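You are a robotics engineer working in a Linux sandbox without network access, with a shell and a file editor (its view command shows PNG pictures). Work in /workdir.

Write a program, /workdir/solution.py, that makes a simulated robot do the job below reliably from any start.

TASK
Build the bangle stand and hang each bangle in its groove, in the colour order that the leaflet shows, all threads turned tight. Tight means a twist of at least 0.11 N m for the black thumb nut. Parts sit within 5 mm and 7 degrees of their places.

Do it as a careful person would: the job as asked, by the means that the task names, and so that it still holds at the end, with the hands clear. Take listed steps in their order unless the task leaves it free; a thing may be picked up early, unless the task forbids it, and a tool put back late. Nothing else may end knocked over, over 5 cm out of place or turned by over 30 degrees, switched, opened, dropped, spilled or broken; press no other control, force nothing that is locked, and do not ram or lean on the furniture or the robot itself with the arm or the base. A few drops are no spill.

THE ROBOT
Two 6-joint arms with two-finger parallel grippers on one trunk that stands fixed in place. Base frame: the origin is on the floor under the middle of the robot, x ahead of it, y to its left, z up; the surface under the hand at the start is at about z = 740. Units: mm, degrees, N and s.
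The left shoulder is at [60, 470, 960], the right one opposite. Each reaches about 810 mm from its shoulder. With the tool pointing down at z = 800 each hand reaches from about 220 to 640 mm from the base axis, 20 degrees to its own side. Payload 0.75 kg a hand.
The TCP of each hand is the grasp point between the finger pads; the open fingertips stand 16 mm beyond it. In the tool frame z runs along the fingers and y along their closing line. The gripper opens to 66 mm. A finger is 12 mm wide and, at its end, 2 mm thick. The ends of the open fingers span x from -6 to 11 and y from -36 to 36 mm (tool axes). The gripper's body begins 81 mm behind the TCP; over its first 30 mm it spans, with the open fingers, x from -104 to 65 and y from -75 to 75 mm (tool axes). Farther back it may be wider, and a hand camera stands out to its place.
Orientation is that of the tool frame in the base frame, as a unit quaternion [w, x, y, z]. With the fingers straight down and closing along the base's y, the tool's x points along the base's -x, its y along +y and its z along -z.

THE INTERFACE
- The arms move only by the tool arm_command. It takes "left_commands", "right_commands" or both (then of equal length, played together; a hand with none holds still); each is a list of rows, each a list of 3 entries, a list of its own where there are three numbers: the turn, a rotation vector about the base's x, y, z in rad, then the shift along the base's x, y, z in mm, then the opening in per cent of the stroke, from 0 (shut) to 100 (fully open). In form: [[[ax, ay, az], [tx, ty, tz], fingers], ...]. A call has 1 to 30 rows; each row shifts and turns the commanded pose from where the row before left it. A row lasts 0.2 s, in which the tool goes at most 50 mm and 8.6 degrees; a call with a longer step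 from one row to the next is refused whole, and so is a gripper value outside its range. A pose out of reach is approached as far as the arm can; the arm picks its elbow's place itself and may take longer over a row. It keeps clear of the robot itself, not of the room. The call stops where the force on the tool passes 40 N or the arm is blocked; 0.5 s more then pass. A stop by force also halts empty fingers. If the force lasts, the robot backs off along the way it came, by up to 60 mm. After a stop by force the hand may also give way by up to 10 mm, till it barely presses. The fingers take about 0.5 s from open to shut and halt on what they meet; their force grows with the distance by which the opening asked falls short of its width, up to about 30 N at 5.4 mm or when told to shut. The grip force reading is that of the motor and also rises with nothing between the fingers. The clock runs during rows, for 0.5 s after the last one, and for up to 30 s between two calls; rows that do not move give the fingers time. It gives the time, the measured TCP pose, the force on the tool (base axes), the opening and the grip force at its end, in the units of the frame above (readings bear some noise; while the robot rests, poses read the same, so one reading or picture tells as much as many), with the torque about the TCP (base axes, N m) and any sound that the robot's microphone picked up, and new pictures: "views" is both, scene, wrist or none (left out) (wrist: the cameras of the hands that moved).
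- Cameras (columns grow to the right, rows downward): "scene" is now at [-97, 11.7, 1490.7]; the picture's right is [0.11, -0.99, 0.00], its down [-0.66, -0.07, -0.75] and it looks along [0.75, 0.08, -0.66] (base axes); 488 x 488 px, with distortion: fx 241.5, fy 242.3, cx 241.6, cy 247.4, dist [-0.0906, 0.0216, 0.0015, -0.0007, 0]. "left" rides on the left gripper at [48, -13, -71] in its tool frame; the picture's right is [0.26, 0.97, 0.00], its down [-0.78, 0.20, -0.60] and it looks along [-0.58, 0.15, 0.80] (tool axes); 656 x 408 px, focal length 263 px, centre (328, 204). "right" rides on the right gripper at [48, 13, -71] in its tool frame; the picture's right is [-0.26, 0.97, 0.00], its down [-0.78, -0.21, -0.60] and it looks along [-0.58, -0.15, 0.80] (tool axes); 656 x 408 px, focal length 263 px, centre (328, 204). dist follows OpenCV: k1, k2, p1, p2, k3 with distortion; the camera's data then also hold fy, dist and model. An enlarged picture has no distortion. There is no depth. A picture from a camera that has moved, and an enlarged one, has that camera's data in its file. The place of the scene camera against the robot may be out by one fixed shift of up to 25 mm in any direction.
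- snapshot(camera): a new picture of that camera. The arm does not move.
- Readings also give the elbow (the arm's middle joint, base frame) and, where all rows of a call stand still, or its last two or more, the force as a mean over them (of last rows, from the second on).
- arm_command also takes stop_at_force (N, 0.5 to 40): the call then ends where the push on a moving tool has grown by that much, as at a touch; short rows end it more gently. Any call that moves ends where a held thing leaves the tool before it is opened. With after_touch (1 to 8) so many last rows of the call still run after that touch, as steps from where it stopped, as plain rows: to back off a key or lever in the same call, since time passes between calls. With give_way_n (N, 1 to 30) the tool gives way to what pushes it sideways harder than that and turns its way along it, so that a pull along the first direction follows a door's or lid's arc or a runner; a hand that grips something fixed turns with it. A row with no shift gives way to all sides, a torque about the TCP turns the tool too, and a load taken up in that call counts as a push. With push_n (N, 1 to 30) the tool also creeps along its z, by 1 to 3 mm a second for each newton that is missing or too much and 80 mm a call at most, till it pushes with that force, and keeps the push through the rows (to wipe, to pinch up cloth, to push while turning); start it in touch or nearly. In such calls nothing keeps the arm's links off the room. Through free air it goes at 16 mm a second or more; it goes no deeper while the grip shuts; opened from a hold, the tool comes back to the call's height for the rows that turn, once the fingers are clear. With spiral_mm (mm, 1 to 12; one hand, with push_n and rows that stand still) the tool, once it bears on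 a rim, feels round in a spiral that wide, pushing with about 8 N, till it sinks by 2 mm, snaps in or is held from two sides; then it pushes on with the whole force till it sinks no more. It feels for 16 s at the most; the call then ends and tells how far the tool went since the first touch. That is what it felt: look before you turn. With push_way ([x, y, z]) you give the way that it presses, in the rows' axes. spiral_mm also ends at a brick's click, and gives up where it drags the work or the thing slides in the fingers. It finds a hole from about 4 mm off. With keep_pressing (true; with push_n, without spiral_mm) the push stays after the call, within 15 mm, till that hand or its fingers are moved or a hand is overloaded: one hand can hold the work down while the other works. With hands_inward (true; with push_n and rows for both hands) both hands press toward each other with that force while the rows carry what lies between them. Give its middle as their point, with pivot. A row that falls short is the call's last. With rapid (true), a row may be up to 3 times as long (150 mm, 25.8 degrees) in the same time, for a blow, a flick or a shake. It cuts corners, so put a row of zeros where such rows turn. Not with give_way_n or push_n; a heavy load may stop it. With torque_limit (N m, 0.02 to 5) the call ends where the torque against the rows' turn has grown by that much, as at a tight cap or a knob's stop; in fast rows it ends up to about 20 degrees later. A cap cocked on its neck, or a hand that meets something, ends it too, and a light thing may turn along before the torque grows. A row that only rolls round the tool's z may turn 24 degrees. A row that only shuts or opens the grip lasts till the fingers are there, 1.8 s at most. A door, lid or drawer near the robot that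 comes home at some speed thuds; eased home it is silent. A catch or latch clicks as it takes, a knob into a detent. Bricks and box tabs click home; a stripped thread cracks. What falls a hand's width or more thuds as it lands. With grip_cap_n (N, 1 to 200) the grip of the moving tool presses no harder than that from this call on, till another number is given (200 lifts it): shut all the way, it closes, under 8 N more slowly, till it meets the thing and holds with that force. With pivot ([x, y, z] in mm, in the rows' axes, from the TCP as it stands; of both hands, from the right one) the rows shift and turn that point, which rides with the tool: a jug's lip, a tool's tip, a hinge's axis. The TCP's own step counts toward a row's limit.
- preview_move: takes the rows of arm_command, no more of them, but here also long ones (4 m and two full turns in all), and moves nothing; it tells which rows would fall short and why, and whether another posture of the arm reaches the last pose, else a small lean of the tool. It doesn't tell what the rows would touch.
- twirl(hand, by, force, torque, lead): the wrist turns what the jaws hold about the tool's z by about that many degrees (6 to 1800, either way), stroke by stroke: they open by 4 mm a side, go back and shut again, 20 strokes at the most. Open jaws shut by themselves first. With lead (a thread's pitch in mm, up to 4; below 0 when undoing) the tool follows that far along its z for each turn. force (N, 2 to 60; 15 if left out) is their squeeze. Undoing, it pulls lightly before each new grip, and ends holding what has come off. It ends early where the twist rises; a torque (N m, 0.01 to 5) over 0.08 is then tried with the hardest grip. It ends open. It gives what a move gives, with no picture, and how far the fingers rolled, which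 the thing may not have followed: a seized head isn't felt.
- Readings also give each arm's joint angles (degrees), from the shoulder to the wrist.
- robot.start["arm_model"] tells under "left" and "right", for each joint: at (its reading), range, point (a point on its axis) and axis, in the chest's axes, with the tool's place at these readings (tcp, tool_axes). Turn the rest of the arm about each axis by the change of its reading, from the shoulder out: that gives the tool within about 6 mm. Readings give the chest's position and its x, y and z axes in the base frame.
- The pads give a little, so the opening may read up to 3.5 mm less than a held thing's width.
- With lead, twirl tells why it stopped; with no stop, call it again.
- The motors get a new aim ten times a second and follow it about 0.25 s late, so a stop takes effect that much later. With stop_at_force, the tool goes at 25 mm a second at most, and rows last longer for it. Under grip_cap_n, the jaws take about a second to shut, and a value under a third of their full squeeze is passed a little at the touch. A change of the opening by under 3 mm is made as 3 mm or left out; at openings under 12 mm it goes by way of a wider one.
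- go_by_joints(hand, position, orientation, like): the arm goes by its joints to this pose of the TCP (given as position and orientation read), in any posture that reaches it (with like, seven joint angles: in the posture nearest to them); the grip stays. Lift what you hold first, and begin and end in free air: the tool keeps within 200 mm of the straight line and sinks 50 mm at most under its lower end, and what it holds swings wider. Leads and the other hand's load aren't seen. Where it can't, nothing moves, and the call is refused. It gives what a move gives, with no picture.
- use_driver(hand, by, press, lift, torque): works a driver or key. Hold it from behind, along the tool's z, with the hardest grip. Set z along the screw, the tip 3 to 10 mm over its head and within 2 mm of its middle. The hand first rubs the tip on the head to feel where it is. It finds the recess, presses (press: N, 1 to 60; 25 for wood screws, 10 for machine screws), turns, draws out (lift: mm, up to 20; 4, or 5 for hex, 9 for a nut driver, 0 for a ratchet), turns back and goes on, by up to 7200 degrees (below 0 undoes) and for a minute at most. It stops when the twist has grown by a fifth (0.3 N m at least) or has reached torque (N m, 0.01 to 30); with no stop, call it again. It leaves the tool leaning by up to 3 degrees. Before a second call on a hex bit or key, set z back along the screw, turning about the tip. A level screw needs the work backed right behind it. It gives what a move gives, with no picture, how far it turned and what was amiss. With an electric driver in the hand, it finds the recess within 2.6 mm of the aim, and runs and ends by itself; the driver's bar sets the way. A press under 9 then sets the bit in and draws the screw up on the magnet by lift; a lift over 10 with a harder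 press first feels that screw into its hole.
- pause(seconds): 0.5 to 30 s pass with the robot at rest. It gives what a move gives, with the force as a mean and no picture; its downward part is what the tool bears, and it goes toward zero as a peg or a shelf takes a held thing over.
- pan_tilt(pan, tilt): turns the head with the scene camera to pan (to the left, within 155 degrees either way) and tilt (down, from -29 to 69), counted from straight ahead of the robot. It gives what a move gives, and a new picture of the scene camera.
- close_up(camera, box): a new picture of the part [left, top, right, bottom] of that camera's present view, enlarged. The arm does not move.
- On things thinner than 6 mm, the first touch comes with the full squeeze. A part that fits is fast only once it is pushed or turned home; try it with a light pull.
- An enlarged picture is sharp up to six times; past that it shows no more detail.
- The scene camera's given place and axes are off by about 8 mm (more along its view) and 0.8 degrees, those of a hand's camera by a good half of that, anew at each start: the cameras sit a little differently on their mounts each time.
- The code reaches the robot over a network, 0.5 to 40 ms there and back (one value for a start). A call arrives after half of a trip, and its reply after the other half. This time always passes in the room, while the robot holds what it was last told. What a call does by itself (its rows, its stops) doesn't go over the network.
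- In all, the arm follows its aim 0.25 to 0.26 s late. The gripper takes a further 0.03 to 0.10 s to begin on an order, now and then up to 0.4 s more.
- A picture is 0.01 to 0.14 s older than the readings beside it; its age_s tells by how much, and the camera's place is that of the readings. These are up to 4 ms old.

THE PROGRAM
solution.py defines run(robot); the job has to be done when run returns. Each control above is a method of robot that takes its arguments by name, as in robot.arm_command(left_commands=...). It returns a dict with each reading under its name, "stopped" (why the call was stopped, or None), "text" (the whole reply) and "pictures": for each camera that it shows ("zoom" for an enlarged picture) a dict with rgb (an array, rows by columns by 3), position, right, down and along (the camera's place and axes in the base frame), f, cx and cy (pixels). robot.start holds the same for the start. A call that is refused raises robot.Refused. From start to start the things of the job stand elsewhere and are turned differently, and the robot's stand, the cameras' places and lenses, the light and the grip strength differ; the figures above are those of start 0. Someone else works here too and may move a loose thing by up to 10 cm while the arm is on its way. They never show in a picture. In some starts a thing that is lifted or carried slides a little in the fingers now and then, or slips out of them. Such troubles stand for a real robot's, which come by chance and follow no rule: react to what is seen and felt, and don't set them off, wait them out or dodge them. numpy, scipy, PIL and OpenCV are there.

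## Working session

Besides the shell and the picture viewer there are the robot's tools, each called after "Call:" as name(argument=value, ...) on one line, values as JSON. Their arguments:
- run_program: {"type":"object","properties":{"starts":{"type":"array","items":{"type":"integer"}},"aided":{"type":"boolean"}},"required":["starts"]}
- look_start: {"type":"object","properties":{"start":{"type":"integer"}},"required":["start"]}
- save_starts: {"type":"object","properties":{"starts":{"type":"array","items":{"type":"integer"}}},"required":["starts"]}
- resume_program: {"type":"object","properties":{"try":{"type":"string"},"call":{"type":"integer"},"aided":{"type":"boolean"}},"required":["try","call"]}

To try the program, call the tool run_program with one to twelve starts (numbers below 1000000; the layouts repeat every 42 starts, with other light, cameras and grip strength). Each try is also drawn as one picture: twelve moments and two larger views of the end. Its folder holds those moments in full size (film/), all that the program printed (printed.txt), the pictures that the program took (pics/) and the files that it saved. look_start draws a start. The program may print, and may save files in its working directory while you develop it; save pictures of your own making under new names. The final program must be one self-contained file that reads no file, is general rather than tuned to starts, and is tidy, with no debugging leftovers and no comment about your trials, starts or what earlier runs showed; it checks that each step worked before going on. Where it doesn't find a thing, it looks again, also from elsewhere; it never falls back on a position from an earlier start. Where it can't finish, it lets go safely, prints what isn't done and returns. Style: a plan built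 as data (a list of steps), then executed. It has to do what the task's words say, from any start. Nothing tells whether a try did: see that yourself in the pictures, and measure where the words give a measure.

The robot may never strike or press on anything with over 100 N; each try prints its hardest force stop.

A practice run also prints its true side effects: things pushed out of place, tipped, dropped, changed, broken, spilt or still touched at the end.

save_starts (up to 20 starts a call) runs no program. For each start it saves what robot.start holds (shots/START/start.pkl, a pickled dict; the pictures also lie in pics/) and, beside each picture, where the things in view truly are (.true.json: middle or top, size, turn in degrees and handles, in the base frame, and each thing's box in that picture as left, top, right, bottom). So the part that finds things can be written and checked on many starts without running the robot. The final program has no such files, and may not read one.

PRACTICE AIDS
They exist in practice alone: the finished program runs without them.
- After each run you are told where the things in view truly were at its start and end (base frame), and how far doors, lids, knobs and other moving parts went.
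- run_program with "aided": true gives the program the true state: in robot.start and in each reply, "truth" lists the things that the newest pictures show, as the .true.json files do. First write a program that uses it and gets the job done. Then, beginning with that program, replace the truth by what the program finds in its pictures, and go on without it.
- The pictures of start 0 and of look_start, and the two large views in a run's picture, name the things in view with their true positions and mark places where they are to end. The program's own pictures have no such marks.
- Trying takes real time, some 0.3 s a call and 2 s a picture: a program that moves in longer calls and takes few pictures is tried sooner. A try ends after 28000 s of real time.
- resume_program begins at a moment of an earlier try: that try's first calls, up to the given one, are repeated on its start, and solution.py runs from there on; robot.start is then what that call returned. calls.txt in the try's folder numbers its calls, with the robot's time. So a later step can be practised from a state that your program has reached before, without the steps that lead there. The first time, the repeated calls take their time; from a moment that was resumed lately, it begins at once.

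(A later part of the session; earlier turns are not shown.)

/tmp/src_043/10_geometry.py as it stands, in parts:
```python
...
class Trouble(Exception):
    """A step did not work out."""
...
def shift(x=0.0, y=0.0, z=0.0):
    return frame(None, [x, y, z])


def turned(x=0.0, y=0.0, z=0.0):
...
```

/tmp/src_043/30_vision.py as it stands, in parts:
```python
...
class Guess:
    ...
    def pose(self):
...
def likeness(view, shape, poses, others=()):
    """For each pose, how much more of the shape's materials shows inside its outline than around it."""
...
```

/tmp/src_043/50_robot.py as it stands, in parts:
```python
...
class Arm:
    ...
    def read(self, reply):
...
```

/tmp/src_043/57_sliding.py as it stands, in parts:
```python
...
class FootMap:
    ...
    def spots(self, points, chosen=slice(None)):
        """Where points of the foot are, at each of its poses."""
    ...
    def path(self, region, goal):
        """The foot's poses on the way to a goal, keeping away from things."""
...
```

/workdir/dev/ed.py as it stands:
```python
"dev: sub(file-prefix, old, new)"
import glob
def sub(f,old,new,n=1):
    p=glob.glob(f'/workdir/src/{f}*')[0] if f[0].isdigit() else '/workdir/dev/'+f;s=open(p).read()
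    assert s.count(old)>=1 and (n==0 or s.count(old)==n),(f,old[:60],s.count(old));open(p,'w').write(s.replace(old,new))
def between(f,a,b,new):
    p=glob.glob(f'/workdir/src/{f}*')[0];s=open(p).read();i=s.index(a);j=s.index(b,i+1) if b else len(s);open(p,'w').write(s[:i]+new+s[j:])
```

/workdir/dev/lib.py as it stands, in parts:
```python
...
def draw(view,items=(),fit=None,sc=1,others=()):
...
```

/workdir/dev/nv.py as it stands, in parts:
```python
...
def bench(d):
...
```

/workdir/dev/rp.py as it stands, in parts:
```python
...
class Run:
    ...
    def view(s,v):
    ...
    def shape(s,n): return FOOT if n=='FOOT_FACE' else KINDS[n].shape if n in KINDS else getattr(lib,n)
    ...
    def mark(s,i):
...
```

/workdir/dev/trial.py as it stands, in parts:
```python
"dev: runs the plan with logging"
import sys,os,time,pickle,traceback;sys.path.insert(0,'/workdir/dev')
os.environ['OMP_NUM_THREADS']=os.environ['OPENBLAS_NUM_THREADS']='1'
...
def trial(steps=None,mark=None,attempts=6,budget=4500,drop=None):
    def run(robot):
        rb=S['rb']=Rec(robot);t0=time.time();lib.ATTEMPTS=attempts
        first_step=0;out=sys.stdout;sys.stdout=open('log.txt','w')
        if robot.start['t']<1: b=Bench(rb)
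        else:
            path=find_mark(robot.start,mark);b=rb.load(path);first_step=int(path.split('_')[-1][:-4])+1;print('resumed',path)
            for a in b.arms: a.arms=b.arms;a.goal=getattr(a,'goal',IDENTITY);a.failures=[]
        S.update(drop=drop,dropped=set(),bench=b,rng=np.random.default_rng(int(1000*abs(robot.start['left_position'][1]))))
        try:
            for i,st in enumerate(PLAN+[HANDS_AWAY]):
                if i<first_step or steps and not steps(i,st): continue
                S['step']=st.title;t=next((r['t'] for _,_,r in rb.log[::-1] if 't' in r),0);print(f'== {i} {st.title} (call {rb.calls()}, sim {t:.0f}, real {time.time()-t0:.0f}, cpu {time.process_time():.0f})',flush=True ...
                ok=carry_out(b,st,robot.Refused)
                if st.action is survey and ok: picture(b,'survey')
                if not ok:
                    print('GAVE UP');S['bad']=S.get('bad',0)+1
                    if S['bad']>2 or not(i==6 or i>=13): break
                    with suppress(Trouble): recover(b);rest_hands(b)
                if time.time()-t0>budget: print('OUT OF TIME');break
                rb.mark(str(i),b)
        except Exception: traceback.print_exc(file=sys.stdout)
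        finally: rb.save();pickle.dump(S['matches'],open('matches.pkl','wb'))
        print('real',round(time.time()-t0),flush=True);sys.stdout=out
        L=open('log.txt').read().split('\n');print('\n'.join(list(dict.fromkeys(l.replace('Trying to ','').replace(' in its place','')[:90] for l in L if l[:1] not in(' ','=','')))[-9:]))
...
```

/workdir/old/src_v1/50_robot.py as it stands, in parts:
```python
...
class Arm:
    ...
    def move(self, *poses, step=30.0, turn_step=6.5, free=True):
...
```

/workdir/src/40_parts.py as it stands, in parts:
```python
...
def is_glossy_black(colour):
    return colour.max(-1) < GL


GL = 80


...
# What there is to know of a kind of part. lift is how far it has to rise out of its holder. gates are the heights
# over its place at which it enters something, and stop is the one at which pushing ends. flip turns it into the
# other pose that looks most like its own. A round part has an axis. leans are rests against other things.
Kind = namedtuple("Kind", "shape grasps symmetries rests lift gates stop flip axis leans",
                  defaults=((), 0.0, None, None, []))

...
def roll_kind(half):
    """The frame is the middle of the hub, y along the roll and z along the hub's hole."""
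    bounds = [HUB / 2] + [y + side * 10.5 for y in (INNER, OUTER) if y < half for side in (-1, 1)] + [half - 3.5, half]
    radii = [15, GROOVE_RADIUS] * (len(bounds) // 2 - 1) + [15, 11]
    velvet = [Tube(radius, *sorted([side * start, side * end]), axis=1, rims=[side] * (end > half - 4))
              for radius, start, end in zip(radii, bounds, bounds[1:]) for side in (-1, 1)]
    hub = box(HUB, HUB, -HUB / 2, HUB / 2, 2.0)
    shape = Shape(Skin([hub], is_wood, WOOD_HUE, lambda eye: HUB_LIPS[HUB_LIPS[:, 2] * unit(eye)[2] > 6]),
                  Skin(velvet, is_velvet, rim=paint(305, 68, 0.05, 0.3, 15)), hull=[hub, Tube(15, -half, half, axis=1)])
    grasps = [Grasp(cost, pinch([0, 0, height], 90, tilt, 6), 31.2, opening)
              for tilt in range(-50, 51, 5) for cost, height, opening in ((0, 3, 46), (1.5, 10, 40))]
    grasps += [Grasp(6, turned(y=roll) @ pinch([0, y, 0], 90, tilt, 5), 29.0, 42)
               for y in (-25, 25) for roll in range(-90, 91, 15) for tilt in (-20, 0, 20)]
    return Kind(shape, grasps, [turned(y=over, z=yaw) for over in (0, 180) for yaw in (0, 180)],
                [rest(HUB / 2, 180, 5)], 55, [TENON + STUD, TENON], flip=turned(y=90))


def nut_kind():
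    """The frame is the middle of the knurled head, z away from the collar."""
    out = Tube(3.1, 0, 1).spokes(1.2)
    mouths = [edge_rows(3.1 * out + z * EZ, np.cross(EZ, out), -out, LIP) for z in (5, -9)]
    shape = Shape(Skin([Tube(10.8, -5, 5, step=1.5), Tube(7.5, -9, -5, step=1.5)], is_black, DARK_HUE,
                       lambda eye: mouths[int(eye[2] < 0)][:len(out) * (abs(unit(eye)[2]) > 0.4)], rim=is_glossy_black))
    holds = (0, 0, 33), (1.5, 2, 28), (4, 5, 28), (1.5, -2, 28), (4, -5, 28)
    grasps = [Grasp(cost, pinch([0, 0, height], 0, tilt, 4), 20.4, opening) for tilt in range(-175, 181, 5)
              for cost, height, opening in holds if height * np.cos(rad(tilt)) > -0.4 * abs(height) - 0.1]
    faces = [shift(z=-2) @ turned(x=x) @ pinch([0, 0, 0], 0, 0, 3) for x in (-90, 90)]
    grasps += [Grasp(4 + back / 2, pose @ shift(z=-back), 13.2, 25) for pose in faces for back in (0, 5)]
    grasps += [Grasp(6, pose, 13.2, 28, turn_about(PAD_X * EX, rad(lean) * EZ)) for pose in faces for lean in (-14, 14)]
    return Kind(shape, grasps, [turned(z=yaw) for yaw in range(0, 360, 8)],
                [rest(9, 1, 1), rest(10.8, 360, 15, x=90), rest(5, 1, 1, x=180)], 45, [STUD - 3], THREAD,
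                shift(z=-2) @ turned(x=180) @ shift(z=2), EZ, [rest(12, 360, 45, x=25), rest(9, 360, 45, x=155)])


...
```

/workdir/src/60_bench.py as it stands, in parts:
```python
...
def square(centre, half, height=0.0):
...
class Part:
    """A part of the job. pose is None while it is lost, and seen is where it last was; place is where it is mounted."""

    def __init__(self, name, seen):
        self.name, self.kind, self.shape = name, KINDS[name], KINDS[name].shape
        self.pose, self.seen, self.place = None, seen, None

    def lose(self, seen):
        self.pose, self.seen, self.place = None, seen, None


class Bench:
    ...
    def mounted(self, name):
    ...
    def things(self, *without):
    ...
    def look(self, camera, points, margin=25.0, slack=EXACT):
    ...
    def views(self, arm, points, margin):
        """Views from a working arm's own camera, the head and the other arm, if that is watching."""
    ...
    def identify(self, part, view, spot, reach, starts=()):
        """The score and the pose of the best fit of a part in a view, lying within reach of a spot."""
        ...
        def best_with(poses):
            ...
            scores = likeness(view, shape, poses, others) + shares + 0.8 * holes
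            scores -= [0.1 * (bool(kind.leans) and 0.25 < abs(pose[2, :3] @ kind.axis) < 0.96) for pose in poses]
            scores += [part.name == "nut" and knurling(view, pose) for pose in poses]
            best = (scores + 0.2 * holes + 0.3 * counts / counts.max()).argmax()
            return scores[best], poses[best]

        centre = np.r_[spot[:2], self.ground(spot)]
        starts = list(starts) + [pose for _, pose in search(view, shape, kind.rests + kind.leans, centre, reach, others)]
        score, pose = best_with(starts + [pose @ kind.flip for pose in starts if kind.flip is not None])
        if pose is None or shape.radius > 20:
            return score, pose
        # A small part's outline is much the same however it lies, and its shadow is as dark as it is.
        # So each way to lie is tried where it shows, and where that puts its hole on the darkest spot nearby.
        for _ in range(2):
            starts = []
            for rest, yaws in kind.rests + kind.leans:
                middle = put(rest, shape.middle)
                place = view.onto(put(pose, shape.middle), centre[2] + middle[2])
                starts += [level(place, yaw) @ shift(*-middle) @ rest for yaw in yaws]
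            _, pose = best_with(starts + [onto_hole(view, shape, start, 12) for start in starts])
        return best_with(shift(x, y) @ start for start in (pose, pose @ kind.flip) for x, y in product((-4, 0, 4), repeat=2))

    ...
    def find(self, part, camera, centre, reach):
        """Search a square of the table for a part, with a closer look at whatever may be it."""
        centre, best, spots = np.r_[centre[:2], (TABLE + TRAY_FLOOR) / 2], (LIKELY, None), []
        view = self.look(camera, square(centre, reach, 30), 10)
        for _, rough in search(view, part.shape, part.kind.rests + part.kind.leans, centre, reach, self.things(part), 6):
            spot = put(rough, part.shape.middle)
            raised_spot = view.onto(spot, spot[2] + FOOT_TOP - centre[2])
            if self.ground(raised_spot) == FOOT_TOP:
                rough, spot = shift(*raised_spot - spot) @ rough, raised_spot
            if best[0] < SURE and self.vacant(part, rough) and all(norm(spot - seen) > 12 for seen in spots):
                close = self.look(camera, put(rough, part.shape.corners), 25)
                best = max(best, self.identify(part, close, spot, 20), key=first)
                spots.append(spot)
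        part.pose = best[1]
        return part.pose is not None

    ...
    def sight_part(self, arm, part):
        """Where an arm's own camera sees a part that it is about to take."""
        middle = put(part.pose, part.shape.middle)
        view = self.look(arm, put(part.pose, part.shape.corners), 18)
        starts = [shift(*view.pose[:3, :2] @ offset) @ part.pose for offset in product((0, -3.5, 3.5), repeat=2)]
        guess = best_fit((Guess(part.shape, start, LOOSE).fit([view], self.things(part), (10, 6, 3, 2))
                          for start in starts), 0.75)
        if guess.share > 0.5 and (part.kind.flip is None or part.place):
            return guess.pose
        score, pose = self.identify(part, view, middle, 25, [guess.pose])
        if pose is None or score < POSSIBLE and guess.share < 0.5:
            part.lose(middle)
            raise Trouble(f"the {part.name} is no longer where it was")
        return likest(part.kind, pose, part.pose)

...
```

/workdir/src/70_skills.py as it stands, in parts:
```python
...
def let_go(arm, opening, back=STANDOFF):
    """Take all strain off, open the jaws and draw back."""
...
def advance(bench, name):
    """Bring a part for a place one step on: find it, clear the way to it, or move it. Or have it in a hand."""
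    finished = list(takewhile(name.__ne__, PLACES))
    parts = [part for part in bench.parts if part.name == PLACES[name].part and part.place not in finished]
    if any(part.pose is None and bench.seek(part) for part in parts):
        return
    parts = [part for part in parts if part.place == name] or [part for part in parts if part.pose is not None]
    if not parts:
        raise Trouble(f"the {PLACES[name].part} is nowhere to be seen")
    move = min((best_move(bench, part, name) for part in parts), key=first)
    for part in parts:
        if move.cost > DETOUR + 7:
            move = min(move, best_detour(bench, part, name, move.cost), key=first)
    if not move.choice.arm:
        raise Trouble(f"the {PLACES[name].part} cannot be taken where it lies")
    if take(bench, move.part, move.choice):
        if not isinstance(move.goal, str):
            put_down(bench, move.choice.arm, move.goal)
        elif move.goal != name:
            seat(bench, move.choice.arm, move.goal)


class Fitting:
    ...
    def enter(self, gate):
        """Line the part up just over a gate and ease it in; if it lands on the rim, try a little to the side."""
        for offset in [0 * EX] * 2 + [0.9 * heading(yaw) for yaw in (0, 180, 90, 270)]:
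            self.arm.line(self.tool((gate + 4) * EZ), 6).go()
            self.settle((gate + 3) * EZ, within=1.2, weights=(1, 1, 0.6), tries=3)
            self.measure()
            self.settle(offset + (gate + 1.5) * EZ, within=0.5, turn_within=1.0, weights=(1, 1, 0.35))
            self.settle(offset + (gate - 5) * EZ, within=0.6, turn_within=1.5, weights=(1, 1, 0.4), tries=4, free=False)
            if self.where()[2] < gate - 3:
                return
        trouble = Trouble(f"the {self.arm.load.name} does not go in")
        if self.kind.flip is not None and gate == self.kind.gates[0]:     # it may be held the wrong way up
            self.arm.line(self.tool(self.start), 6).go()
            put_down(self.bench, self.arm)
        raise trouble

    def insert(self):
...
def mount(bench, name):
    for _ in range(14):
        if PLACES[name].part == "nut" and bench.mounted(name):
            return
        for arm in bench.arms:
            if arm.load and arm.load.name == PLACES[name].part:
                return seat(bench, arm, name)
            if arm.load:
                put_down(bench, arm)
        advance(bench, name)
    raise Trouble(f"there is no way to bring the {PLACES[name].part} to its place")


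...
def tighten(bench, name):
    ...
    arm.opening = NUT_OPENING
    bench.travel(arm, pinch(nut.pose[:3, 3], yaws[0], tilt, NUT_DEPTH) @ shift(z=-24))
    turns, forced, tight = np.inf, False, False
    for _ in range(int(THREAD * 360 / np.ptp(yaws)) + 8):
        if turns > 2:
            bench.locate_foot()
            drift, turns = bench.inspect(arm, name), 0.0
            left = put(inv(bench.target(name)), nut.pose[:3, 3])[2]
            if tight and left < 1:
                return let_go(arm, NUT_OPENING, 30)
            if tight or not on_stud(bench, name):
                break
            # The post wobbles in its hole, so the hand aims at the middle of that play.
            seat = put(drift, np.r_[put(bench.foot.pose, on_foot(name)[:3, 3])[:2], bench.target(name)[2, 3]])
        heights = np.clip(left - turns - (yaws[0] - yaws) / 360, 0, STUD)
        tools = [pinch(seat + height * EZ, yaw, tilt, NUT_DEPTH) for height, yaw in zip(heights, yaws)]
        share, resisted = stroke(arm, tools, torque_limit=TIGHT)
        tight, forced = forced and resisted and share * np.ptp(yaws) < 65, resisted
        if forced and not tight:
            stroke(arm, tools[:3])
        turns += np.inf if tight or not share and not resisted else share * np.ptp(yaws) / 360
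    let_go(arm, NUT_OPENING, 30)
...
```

View /tmp/a.png

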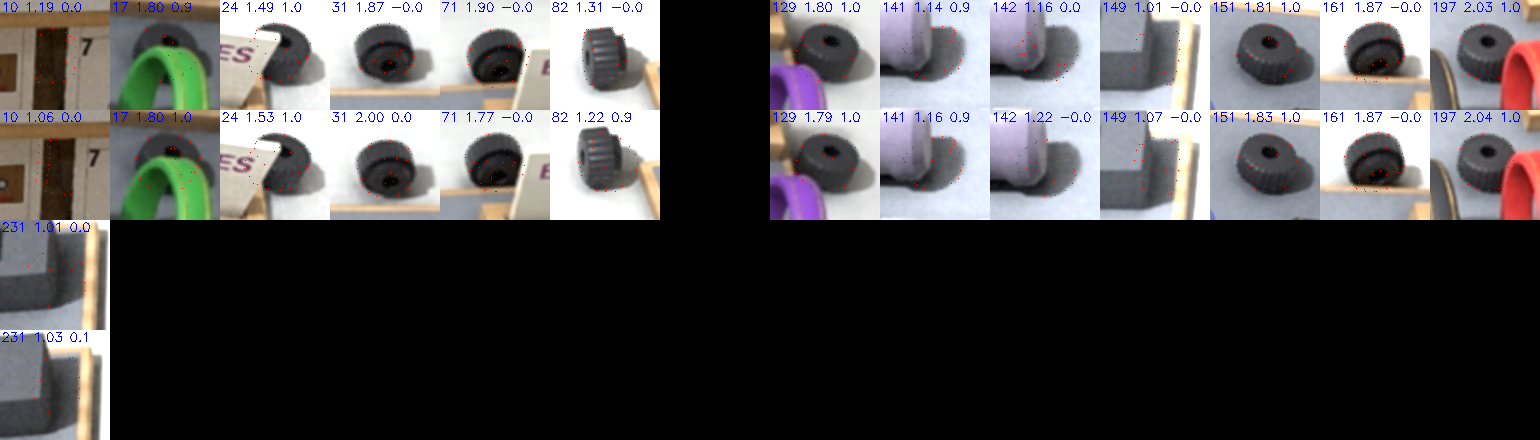

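```bash
cd /workdir/dev; cat > /tmp/e1.py <<'EOF'
import sys; sys.path.insert(0,'/workdir/dev')
from ed import *
sub('40','''    return colour.max(-1) < GL


GL = 80
''','''    return colour.max(-1) < 105
''')
sub('40','''over its place at which it enters something, and stop is the one at which pushing ends. flip turns it into the
# other pose that looks most like its own. A round part has an axis. leans are rests against other things.
Kind = namedtuple("Kind", "shape grasps symmetries rests lift gates stop flip axis leans",
                  defaults=((), 0.0, None, None, []))''','''over its place at which it enters something, and stop is the one at which pushing ends. flips turn it into the
# other poses that look most like its own. A round part has an axis. leans are rests against other things.
Kind = namedtuple("Kind", "shape grasps symmetries rests lift gates stop flips axis leans",
                  defaults=((), 0.0, [], None, []))''')
sub('40','flip=turned(y=90))','flips=[turned(y=y) for y in range(30, 180, 30)])')
sub('40','shift(z=-2) @ turned(x=180) @ shift(z=2), EZ,','[shift(z=-2) @ turned(x=180) @ shift(z=2)], EZ,')
sub('60','''starts + [pose @ kind.flip for pose in starts if kind.flip is not None])
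        if pose is None or shape.radius > 20:
            return score, pose
''','''starts + [pose @ flip for pose in starts for flip in kind.flips])
        if pose is not None and part.name.endswith("roll"):     # either roll fits fairly well onto the other
            rolls = [KINDS[f"{size} roll"].shape for size in ROLL_HALF]
            if max(rolls, key=lambda roll: likeness(view, roll, [pose], others)[0]) is not shape:
                return 0.0, None
        if pose is None or part.name != "nut":
            return score, pose
''')
sub('60',"# A small part's outline is","# A nut's outline is")
sub('60','''        return best_with(shift(x, y) @ start for start in (pose, pose @ kind.flip) for x, y in product((-4, 0, 4), repeat=2))''',
'''        return best_with(shift(x, y) @ pose @ flip for flip in [IDENTITY] + kind.flips for x, y in product((-4, 0, 4), repeat=2))''')
sub('60','''(part.kind.flip is None or part.place):''','''(part.place or not part.kind.flips):''')
sub('60','''        if pose is None or score < POSSIBLE and guess.share < 0.5:
            part.lose(middle)
''','''        if score < (LIKELY if part.kind.flips else POSSIBLE):
            part.lose(middle)
            part.mirages.append(middle)
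''')
sub('60','''        self.pose, self.seen, self.place = None, seen, None

    def lose''','''        self.pose, self.seen, self.place, self.mirages = None, seen, None, []

    def lose''')
sub('60','''    """A part of the job. pose is None while it is lost, and seen is where it last was; place is where it is mounted."""''',
'''    """A part of the job. pose is None while it is lost, and seen is where it last was; place is where it is mounted.

    mirages are spots where it seemed to be from afar, but was not.
    """''')
sub('60','''                best = max(best, self.identify(part, close, spot, 20), key=first)
                spots.append(spot)''','''                score, pose = self.identify(part, close, spot, 20)
                if score > best[0] and all(norm(put(pose, part.shape.middle) - mirage) > 10 for mirage in mirages):
                    best = score, pose
                spots.append(spot)''')
sub('60','''        view = self.look(camera, square(centre, reach, 30), 10)
''','''        view, mirages = self.look(camera, square(centre, reach, 30), 10), part.mirages * (camera is self.head)
''')
sub('70','if self.kind.flip is not None and gate','if self.kind.flips and gate')
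sub('70','''    if not move.choice.arm:
        raise Trouble(''','''    if not move.choice.arm:
        for part in parts:
            if not part.place:
                part.lose(put(part.pose, part.shape.middle))
        raise Trouble(''')
sub('70','''        if PLACES[name].part == "nut" and bench.mounted(name):
            return''','''        if PLACES[name].part == "nut" and bench.mounted(name) and bench.mounted(name).pose[2, 2] > 0:
            return''')
sub('70','''            if tight and left < 1:
                return let_go(arm, NUT_OPENING, 30)
''','''            if tight and left < 1:
                return let_go(arm, NUT_OPENING, 30)
            if left < -4.5:     # only a nut that is upside down sinks so far, and the thread does not catch it
                nut.pose = nut.pose @ turned(x=180)
                break
''')
EOF
python /tmp/e1.py; grep -n "\.flip\b" ../src/*.py *.py | cut -c1-100; sed -i 's/^        if robot.start\[.t.\]<1: b=Bench(rb)/&/' trial.py; python - <<'EOF'
import re
s=open('/workdir/dev/trial.py').read()
s=s.replace("            for a in b.arms: a.arms=b.arms;","            for p in b.parts: p.mirages=[];p.kind=KINDS[p.name];p.shape=p.kind.shape\n            for a in b.arms: a.arms=b.arms;")
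open('/workdir/dev/trial.py','w').write(s)
EOF
cd ../runs; echo "roll sights:"; for f in 0{37,41,42,43}*/log.txt; do grep -B1 sight_part $f | grep "identify.*roll" | awk '{print $NF}'; done | sort -n | head -12 | tr '\n' ' '; echo; echo "tight heights:"; for f in 0{37,41,42,43}*/log.txt; do awk '/^== /{if(t&&l)print l; t=($0~/tight/); l=""} t&&/measure/{l=$0}' $f | sed 's/.* at \[[^,]*,[^,]*, \([^]]*\)\].*/\1/'; done | sort -n | uniq -c | head -12 | tr '\n' ' '
```

```text
e_a.py:19:        score, pose = best_with(starts + [pose @ kind.flip for pose in starts if kind.flip
e_b.py:17:        if self.kind.flip is not None and gate == self.kind.gates[0]:     # it may be held
t_a.py:5:    v=view(d);k=knurling(v,pose);k2=knurling(v,pose@KINDS['nut'].flip)
roll sights:
0.75 1.05 1.35 1.36 1.37 1.37 1.46 1.48 1.51 1.52 1.52 1.53 
tight heights:
      1 -6.0       1 -3.1       1 -2.7       4 -2.5       4 -2.4       4 -2.3       4 -2.2       9 -2.1      12 -2.0      20 -1.9      11 -1.8       3 -1.7 
```

```bash
cd /workdir/dev; cat > t_a.py <<'EOF'
from rp import *
import time
R=Run('043_start310');views={}
for m in R.M:
    for v in m[3]: views.setdefault(v[0],v)
ims=[]
for c,spot in((12,[411.6,350.5,760]),(14,[309.1,385.5,760]),(15,[471.6,383,760]),(17,[311.6,385.5,760]),(562,[307.5,380.6,761.9]),(507,[461.2,323.2,763.1])):
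    v=R.view(views[c]);b=R.mark(2);b.arms=[];b.parts=[p for p in b.parts if 'roll' not in p.name]
    for n in('long roll','short roll'):
        p=Part(n,0);t=time.process_time();s,pose=b.identify(p,v,np.array(spot),20)
        print(c,n,round(s,2),pose is not None and (pose[:3,3].round(),pose[2,:3].round(2)),round(time.process_time()-t,1))
        if pose is not None: ims.append(cv2.resize(draw(v,[(p.shape,pose)]),None,fx=260/v.size[1],fy=260/v.size[1],interpolation=cv2.INTER_AREA))
cv2.imwrite('/tmp/a.png',np.hstack(ims))
EOF
/tmp/py t_a.py
```

```text
12 long roll 2.2 (array([408., 346., 766.]), array([0.01, 0.  , 1.  ])) 0.7
12 short roll 0.0 False 0.5
14 long roll 2.03 (array([308., 382., 760.]), array([-0.47,  0.01, -0.88])) 0.6
14 short roll 0.0 False 0.5
15 long roll 0.0 False 0.7
15 short roll 2.08 (array([467., 378., 764.]), array([-0.01, -0.  ,  1.  ])) 0.5
17 long roll 2.0 (array([308., 382., 760.]), array([-0.47,  0.01, -0.88])) 0.6
17 short roll 0.0 False 0.5
562 long roll 0.0 False 0.6
562 short roll 1.79 (array([304., 383., 760.]), array([-0.46, -0.01, -0.89])) 0.5
507 long roll 0.0 False 0.7
507 short roll 2.14 (array([458., 323., 764.]), array([0.  , 0.03, 1.  ])) 0.5
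```

View /tmp/a.png

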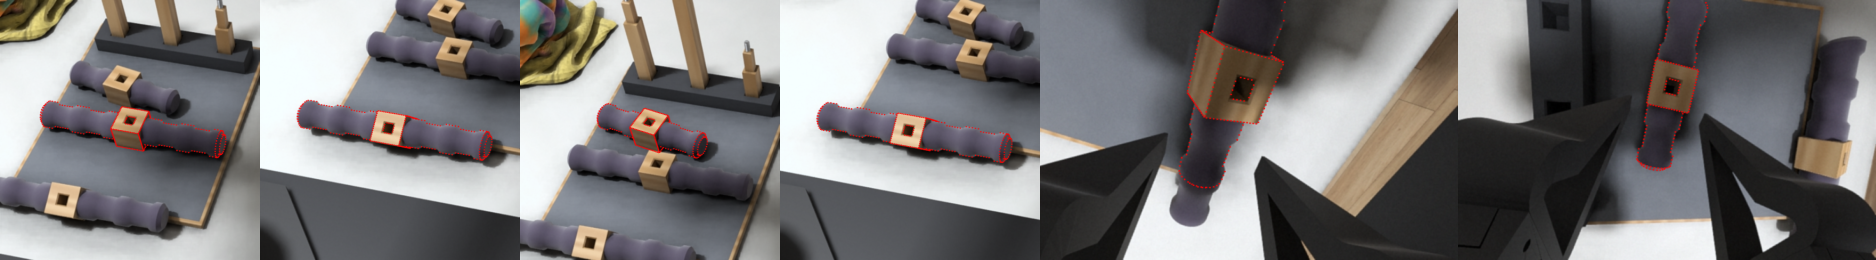

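```bash
cd /workdir; wc -l src/*; cat src/60_bench.py
```

```text
   133 src/10_geometry.py
    64 src/20_kinematics.py
   201 src/25_solids.py
   371 src/30_vision.py
   244 src/40_parts.py
   311 src/50_robot.py
   178 src/55_planning.py
   148 src/57_sliding.py
   387 src/60_bench.py
   595 src/70_skills.py
    53 src/80_plan.py
  2685 total


# --------------------------------------------------------------- the bench

ON_TABLE = spread([0.02, 0.02, 4], [8, 8, 0.05])
LOOSE = spread([3, 3, 5], [4, 4, 3])
HELD, CARRIED = spread(2.5, 2.5), spread(2.5, [2.5, 2.5, 8])     # on its way, a part may sink in the fingers
PLAY = {"foot": spread([0.02, 0.02, 0.5], [1, 1, 0.05]), "post": spread(1.5, 0.6), "roll": spread(2, 2)}
OWN_SLACK, WATCHER_SLACK, HEAD_SLACK = spread(0.4, 1.3), spread(0.3, 1.0), spread(0.15, 0.7)
SURE, LIKELY, POSSIBLE = 1.28, 1.15, 0.75      # scores of a find: its likeness and the share of its outline, added
WORK_AREA = np.array([[x, y, TABLE] for x in (200, 850) for y in (-560, 560)])


def square(centre, half, height=0.0):
    return centre + np.array(list(product((-half, half), (-half, half), (0, height))))


def is_darker(colour):
    light = colour.min(-1)
    return light < 0.6 * np.percentile(light, 80)


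def brightening(grey):
    rise = np.log((np.roll(grey, -2, 1) + 10) / (np.roll(grey, 2, 1) + 10))
    return rise * (np.roll(grey, -3, 1) > 0.6 * np.percentile(grey, 80))


def dark_line(grey):
    return 1 - grey / np.maximum(np.minimum(np.roll(grey, 2, 1), np.roll(grey, -2, 1)), 30)


def knurling(view, pose):
    """How well a close view bears out a nut's pose: there are grooves down its side and across its top, none below."""
    eye, out = put(inv(pose), view.eye), Tube(1, 0, 1).spokes(0.05)
    if view.f / norm(eye) < 3.5:
        return 0.0

    def grooves(points, way, normal):
        facing = np.broadcast_to((unit(eye - points) * normal).sum(-1).clip(0.25) - 0.25, points.shape[:2])
        facing = facing * view.shows(view.project(put(pose, points)))
        steps = np.array([[points + sign * 0.35 * step for sign in (1, -1)] for step in (np.cross(EZ, out), way)])
        light = np.log(10 + sample(view.image, view.project(put(pose, steps))).mean(-1))
        across, along = (np.abs(light[:, 0] - light[:, 1]) * facing).mean((1, 2))
        return (across - along) / (across + along + 0.002)

    top, ring = eye[2] > 0, np.arange(4.5, 9.1, 0.5)[:, None, None] * out
    side = grooves(10.4 * out + np.arange(-4, 4.1, 1)[:, None, None] * EZ, EZ, out)
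    end = grooves(ring + (5 if top else -9) * EZ, out, EZ if top else -EZ)
    return side + (1.5 * end if top else -end if end < 0 else -3 * end) - 0.3


class Part:
    """A part of the job. pose is None while it is lost, and seen is where it last was; place is where it is mounted.

    mirages are spots where it seemed to be from afar, but was not.
    """

    def __init__(self, name, seen):
        self.name, self.kind, self.shape = name, KINDS[name], KINDS[name].shape
        self.pose, self.seen, self.place, self.mirages = None, seen, None, []

    def lose(self, seen):
        self.pose, self.seen, self.place = None, seen, None


class Bench:
    """The robot, and what it knows of the things on the table."""

    def __init__(self, robot):
        self.head, self.arms = Head(robot), []
        self.arms += [Arm(robot, hand, self.arms) for hand in SIDE]
        self.foot = Part("foot", WORK_AREA.mean(0))
        self.parts, self.fixtures, self.edge, self.watchers = [self.foot], [], None, set()

    def other(self, arm):
        return next(other for other in self.arms if other is not arm)

    def arm_near(self, point):
        return min(self.arms, key=lambda arm: norm(arm.shoulder - point))

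    def mounted(self, name):
        return next((part for part in self.parts if part.place == name), None)

    def target(self, name):
        return self.mounted(PLACES[name].parent).pose @ PLACES[name].offset

    def things(self, *without):
        without += tuple(arm.load for arm in self.arms)
        return self.fixtures + [(part.shape, part.pose) for part in self.parts
                                if part.pose is not None and part not in without]

    def ground(self, point):
        """The height of what there is to lie on at a point."""
        for shape, pose in self.things():
            if shape in (TRAY, FOOT) and (np.abs(put(inv(pose), point)[:2]) < shape.corners[2, :2]).all():
                return pose[2, 3]
        return TABLE

    # Getting about

    def space(self, arm, *without):
        return Space(self.things(*without) + self.other(arm).bodies())

    def has_way(self, arm, pose):
        end = arm.joints_for(pose)
        return arm.allows(end) and route(Space(self.things()), arm, end, 20.0) is not None

    def travel(self, arm, pose, margin=20.0):
        """Go to a pose by a clear way. If the other arm is in that way, it is parked first."""
        arm.goal, end, other = pose, arm.joints_for(pose), self.other(arm)
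        if not arm.allows(end):
            raise Trouble(f"the {arm.hand} arm cannot reach {pose[:3, 3].round()}")
        roomy = min(Space(other.bodies(), room=False).gap(*body) for body in moving_bodies(arm, end)) > 35
        path = route(self.space(arm), arm, end, margin) if roomy or pose is PARK[arm.hand] else None
        if path is None and pose is not PARK[arm.hand]:
            self.park(other)
            path = route(self.space(arm), arm, end, margin)
        if path is None:
            raise Trouble(f"the {arm.hand} arm has no clear way to {pose[:3, 3].round()}")
        self.watchers.discard(arm)
        arm.follow(path).go()

    def viewpoint(self, arm, target, options):
        """The first pose that is open to an arm, of those from which its camera sees a target below its fingers."""
        space = self.space(arm)
        for azimuth, elevation, distance in options:
            pose = tool_pose([0, 0, 0], azimuth + 180, 74 - elevation)
            eye = target + distance * (np.cos(rad(elevation)) * heading(azimuth) + np.sin(rad(elevation)) * EZ)
            pose[:3, 3] = eye - put(pose, arm.mount[:3, 3])
            q = arm.joints_for(pose)
            if arm.allows(q, 6) and min(space.gap(*body) for body in moving_bodies(arm, q)) > 30:
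                return pose
        raise Trouble(f"the {arm.hand} camera has nowhere to look from")

    def watch(self, arm):
        """Set an idle arm's camera where it sees the stand from the side, under the other hand."""
        if arm in self.watchers:
            return
        side, along = -SIDE[arm.hand], yaw_of(self.foot.pose[:3, 0])

        def cost(option):
            azimuth, elevation, distance = option
            blocked = max(0, 28 - abs(wrap(2 * (azimuth - along))) / 2)
            return abs(side * azimuth - 105) / 20 + blocked / 5 + abs(elevation - 30) / 8 + abs(distance - 420) / 60

        options = sorted(product(side * np.arange(75, 146, 10), (30, 38, 46), (350, 390, 420, 460)), key=cost)
        arm.opening = FULL_OPENING
        self.travel(arm, self.viewpoint(arm, put(self.foot.pose, [16, 0, 80]), options))
        self.locate_foot()
        arm.sight(FOOT, self.foot.pose, self.things(self.foot) + self.other(arm).bodies())
        self.watchers.add(arm)

    def park(self, *arms):
        for arm in arms:
            if apart(arm.pose, PARK[arm.hand])[0] > 40:
                self.travel(arm, PARK[arm.hand])

    # Looking

    def look(self, camera, points, margin=25.0, slack=EXACT):
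        view = camera.look(points, margin)
        view.slack = slack
        for arm in self.arms:
            for shape, pose in arm.bodies() if arm is not camera else []:
                view.cover(shape, pose, 1.5)
        return view

    def views(self, arm, points, margin):
        """Views from a working arm's own camera, the head and the other arm, if that is watching."""
        cameras = [(arm, OWN_SLACK), (self.head, HEAD_SLACK)]
        cameras += [(watcher, WATCHER_SLACK) for watcher in self.watchers if watcher is not arm]
        return [self.look(camera, points, margin, slack) for camera, slack in cameras]

    def search_foot(self, doubt):
        """A fit of the foot from scratch, with its holes and its slot where the picture is dark."""
        middle = shift(500 if self.edge is None else self.edge[0, 3] + 270, 0, FOOT_TOP - 6)
        score, rough = find_rectangle(self.look(self.head, WORK_AREA, 0), is_wood, FOOT_HALF + 2, 200, 24,
                                      middle, (220, 300), 4.0, range(0, 180, 4))
        view, others = self.look(self.head, put(rough, FOOT.corners), 30), self.things(self.foot)
        pose = Guess(FOOT, shift(z=6) @ rough, doubt).fit([view], others, (24, 12, 6)).pose
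        marks = [[x, 0, 0] for x in HOLE_X.values()] + [[SLOT_X, y, 0] for y in (-24, 0, 24)]
        pose = min((pose, pose @ turned(z=180)), key=lambda p: sample(view.image, view.project(put(p, marks))).mean())
        guess = Guess(FOOT, pose, doubt).fit([view], others, (8, 4, 3, 3))
        if score < 0.3 or guess.share < 0.55:
            raise Trouble("the foot is not in sight")
        return guess

    def locate_foot(self, expected=None):
        """Look whether the foot is where it should be, else search for it. What is mounted on it goes along."""
        expected = self.foot.pose if expected is None else expected
        view, others = self.look(self.head, put(expected, FOOT.corners), 20), self.things(self.foot)
        if view.shows(view.project(put(expected, FOOT.points))).mean() < 0.3:
            return
        nudges = [expected @ level([x, y, 0], yaw) @ inv(expected)
                  for yaw, x, y in product((0, -7, 7), (0, -14, 14), (0, -14, 14))]
        guess = best_fit((Guess(FOOT, expected, ON_TABLE, nudge=nudge).fit([view], others, (reach, 5, 2))
                          for nudge in nudges for reach in (6, 14)), 0.88)
        if guess.share < 0.7:
            with suppress(Trouble):
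                guess = best_fit([guess, self.search_foot(ON_TABLE)], 1)
        if guess.share < 0.55:
            raise Trouble("the foot is not in sight")
        yaw = yaw_of(guess.pose[:3, 0])
        yaw += 180 * (heading(yaw) @ expected[:3, 0] < -0.7)     # its two ends look much alike
        motion = level(np.r_[guess.pose[:2, 3], FOOT_TOP], yaw) @ inv(self.foot.pose)
        if not near(motion @ self.foot.pose, self.foot.pose, 0.8, 0.4):
            for part in self.parts:
                if part.place:
                    part.pose = motion @ part.pose

    def identify(self, part, view, spot, reach, starts=()):
        """The score and the pose of the best fit of a part in a view, lying within reach of a spot."""
        others, kind, shape, guesses = self.things(part), part.kind, part.shape, []

        def best_with(poses):
            fits = (Guess(shape, pose, LOOSE).fit([view], others, (8, 4, 2)) for pose in poses)
            guesses.extend(guess for guess in fits if guess.count > 20 and self.vacant(part, guess.pose))
            if not guesses:
                return 0.0, None
            poses, counts = [guess.pose for guess in guesses], np.array([guess.count for guess in guesses])
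            shares = np.array([guess.share for guess in guesses])
            holes = shares * [hollowness(view, shape, pose) for pose in poses]
            scores = likeness(view, shape, poses, others) + shares + 0.8 * holes
            scores -= [0.1 * (bool(kind.leans) and 0.25 < abs(pose[2, :3] @ kind.axis) < 0.96) for pose in poses]
            scores += [part.name == "nut" and knurling(view, pose) for pose in poses]
            best = (scores + 0.2 * holes + 0.3 * counts / counts.max()).argmax()
            return scores[best], poses[best]

        centre = np.r_[spot[:2], self.ground(spot)]
        starts = list(starts) + [pose for _, pose in search(view, shape, kind.rests + kind.leans, centre, reach, others)]
        score, pose = best_with(starts + [pose @ flip for pose in starts for flip in kind.flips])
        if pose is not None and part.name.endswith("roll"):     # either roll fits fairly well onto the other
            rolls = [KINDS[f"{size} roll"].shape for size in ROLL_HALF]
            if max(rolls, key=lambda roll: likeness(view, roll, [pose], others)[0]) is not shape:
                return 0.0, None
        if pose is None or part.name != "nut":
            return score, pose
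        # A nut's outline is much the same however it lies, and its shadow is as dark as it is.
        # So each way to lie is tried where it shows, and where that puts its hole on the darkest spot nearby.
        for _ in range(2):
            starts = []
            for rest, yaws in kind.rests + kind.leans:
                middle = put(rest, shape.middle)
                place = view.onto(put(pose, shape.middle), centre[2] + middle[2])
                starts += [level(place, yaw) @ shift(*-middle) @ rest for yaw in yaws]
            _, pose = best_with(starts + [onto_hole(view, shape, start, 12) for start in starts])
        return best_with(shift(x, y) @ pose @ flip for flip in [IDENTITY] + kind.flips for x, y in product((-4, 0, 4), repeat=2))

    def vacant(self, part, pose):
        """Whether a loose part at this pose would have its middle over the table and clear of all other things."""
        middle = put(pose, [part.shape.middle])
        clear = all(shape.gap(put(inv(place), middle)) > 1 for shape, place in self.things(part))
        return bool(part.place) or clear and put(inv(self.edge), middle[0])[0] > -5

    def find(self, part, camera, centre, reach):
        """Search a square of the table for a part, with a closer look at whatever may be it."""
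        centre, best, spots = np.r_[centre[:2], (TABLE + TRAY_FLOOR) / 2], (LIKELY, None), []
        view, mirages = self.look(camera, square(centre, reach, 30), 10), part.mirages * (camera is self.head)
        for _, rough in search(view, part.shape, part.kind.rests + part.kind.leans, centre, reach, self.things(part), 6):
            spot = put(rough, part.shape.middle)
            raised_spot = view.onto(spot, spot[2] + FOOT_TOP - centre[2])
            if self.ground(raised_spot) == FOOT_TOP:
                rough, spot = shift(*raised_spot - spot) @ rough, raised_spot
            if best[0] < SURE and self.vacant(part, rough) and all(norm(spot - seen) > 12 for seen in spots):
                close = self.look(camera, put(rough, part.shape.corners), 25)
                score, pose = self.identify(part, close, spot, 20)
                if score > best[0] and all(norm(put(pose, part.shape.middle) - mirage) > 10 for mirage in mirages):
                    best = score, pose
                spots.append(spot)
        part.pose = best[1]
        return part.pose is not None

    def find_from_above(self, part, centre):
        arm, target = self.arm_near(centre), np.r_[centre[:2], TABLE]
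        azimuths = yaw_of(arm.shoulder - centre) + np.array([0, -30, 30])
        with suppress(Trouble):
            self.travel(arm, self.viewpoint(arm, target, product(azimuths, (75, 65, 55, 45), (330, 400))))
            if self.find(part, arm, centre, 140):
                return True
        self.park(arm)
        return False

    def find_in_place(self, part):
        """Look whether a part that fell near a free place of its own has dropped into it, or has stuck on its way."""
        for name, place in PLACES.items():
            if (place.part == part.name and self.mounted(place.parent) and not self.mounted(name)
                    and norm((self.target(name)[:3, 3] - part.seen)[:2]) < 120):
                end, start = way_in(name)
                ends = (end, start - HOVER * EZ) if part.kind.gates else (-start * EY / 2, start * EY)
                poses = [self.target(name) @ shift(*point) for point in np.linspace(*ends, 12)]
                view = self.look(self.head, np.vstack([put(pose, part.shape.corners) for pose in poses]))
                guess = best_fit((Guess(part.shape, pose, spread(5, 2.5)).fit([view], self.things(part), (8, 4, 2))
                                  for pose in poses), 0.85)
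                if guess.share > 0.6 and guess.count > 20:
                    part.pose, part.place = guess.pose, name
                    return True
        return False

    def seek(self, part):
        """Find a lost part, with the head and with the hands' cameras: near where it was, then all over."""
        self.park(*self.arms)
        self.locate_foot()
        tiles = [np.array([self.edge[0, 3] + x, y, TABLE]) for x in (130, 380) for y in (-390, -130, 130, 390)]
        tiles.sort(key=lambda tile: norm(tile - part.seen))
        return (self.find(part, self.head, part.seen, 150) or self.find_in_place(part)
                or self.find_from_above(part, part.seen) or any(self.find(part, self.head, tile, 150) for tile in tiles)
                or any(self.find_from_above(part, tile) for tile in tiles[:6]))

    def sight_part(self, arm, part):
        """Where an arm's own camera sees a part that it is about to take."""
        middle = put(part.pose, part.shape.middle)
        view = self.look(arm, put(part.pose, part.shape.corners), 18)
        starts = [shift(*view.pose[:3, :2] @ offset) @ part.pose for offset in product((0, -3.5, 3.5), repeat=2)]
        guess = best_fit((Guess(part.shape, start, LOOSE).fit([view], self.things(part), (10, 6, 3, 2))
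                          for start in starts), 0.75)
        if guess.share > 0.5 and (part.place or not part.kind.flips):
            return guess.pose
        score, pose = self.identify(part, view, middle, 25, [guess.pose])
        if score < (LIKELY if part.kind.flips else POSSIBLE):
            part.lose(middle)
            part.mirages.append(middle)
            raise Trouble(f"the {part.name} is no longer where it was")
        return likest(part.kind, pose, part.pose)

    def measure(self, arm, part, pose, name, doubt):
        """Fit a part near a place, together with what carries that place, in all cameras at once.

        Returns its guess, and the motion that takes true places to those of the arm's own camera.
        """
        support, middle = self.mounted(PLACES[name].parent), put(pose, part.shape.middle)
        entry = put(self.target(name), part.shape.corners[part.shape.corners[:, 2].argmin()] * EZ)
        views, outcomes = self.views(arm, np.vstack([put(pose, part.shape.corners), square(entry, 16, 20)]), 14), {}

        def fit(nudge):
            guess = Guess(part.shape, pose, doubt, middle, shift(*nudge))
            base = Guess(support.shape, support.pose, PLAY[support.name.split()[-1]])
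            reaches = (8, 8, 4, 2) if nudge.any() else (16, 16, 8, 4, 2)
            outcomes[guess] = base, match([guess, base], views, self.things(part, support), reaches)[0]
            return guess

        sunk = [-depth * EZ for depth in np.arange(0, 1.5 * np.sqrt(doubt[5, 5]), 10)]
        aside = [arm.pose[:3, :3] @ [x, 0, z] for x, z in product((0, -3.5, 3.5), repeat=2) if x or z]
        guess = best_fit(chain([best_fit(map(fit, sunk), 0.85)], map(fit, aside)), 0.55)
        base, drift = outcomes[guess]
        if base.share > 0.3:
            support.pose = base.pose
        return guess, drift

    def measure_load(self, arm, name, doubt):
        guess, _ = self.measure(arm, arm.load, arm.pose @ arm.held, name, doubt)
        if guess.share < 0.4:
            view = self.look(arm, put(guess.start, guess.shape.corners), 25)
            wide = Guess(guess.shape, guess.start, spread(10, 6), arm.pose[:3, 3]).fit([view], (), (30, 20, 10, 5, 3))
            again, _ = self.measure(arm, arm.load, wide.pose, name, doubt)
            guess = again if again.share > 1.15 * guess.share else guess
        if guess.share < 0.25:
            raise Trouble(f"the {arm.load.name} is not seen in the {arm.hand} hand")
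        arm.held = inv(arm.pose) @ guess.pose

    def misfit(self, name):
        """How far the part in a place is from it, in mm and degrees."""
        part, target = self.mounted(name), self.target(name)
        return apart(likest(part.kind, part.pose, target), target)

    def glimpse(self, arm, part):
        """Whether a part shows near where it should be, when looked at from close by."""
        middle = put(part.pose, part.shape.middle)
        azimuths = yaw_of(arm.shoulder - middle) + np.array([0, -35, 35, -70, 70])
        self.travel(arm, self.viewpoint(arm, middle, product(azimuths, (55, 40, 70), (200, 260, 330))))
        view = self.look(arm, put(part.pose, part.shape.corners), 30)
        guesses = [Guess(part.shape, part.pose @ shift(y=y), spread(5, 5)).fit([view], self.things(part), (14, 8, 4, 2))
                   for y in part.shape.radius * np.array([0, -0.3, 0.3, -0.6, 0.6])]
        best = max(guesses, key=lambda guess: guess.count)
        part.pose = best.pose if best.share > 0.4 else part.pose
        return best.share > 0.4

    def inspect(self, arm, name):
        """Measure the part in a place anew. Returns the motion from true places to those of the arm's camera."""
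        part = self.mounted(name)
        guess, drift = self.measure(arm, part, part.pose, name, spread(3, 3))
        if guess.share < 0.3 and not self.glimpse(arm, part):
            part.lose(part.pose[:3, 3])
            raise Trouble(f"the {part.name} is not in its place")
        if guess.share < 0.3:
            return IDENTITY
        part.pose = likest(part.kind, guess.pose, self.target(name))
        return drift
```

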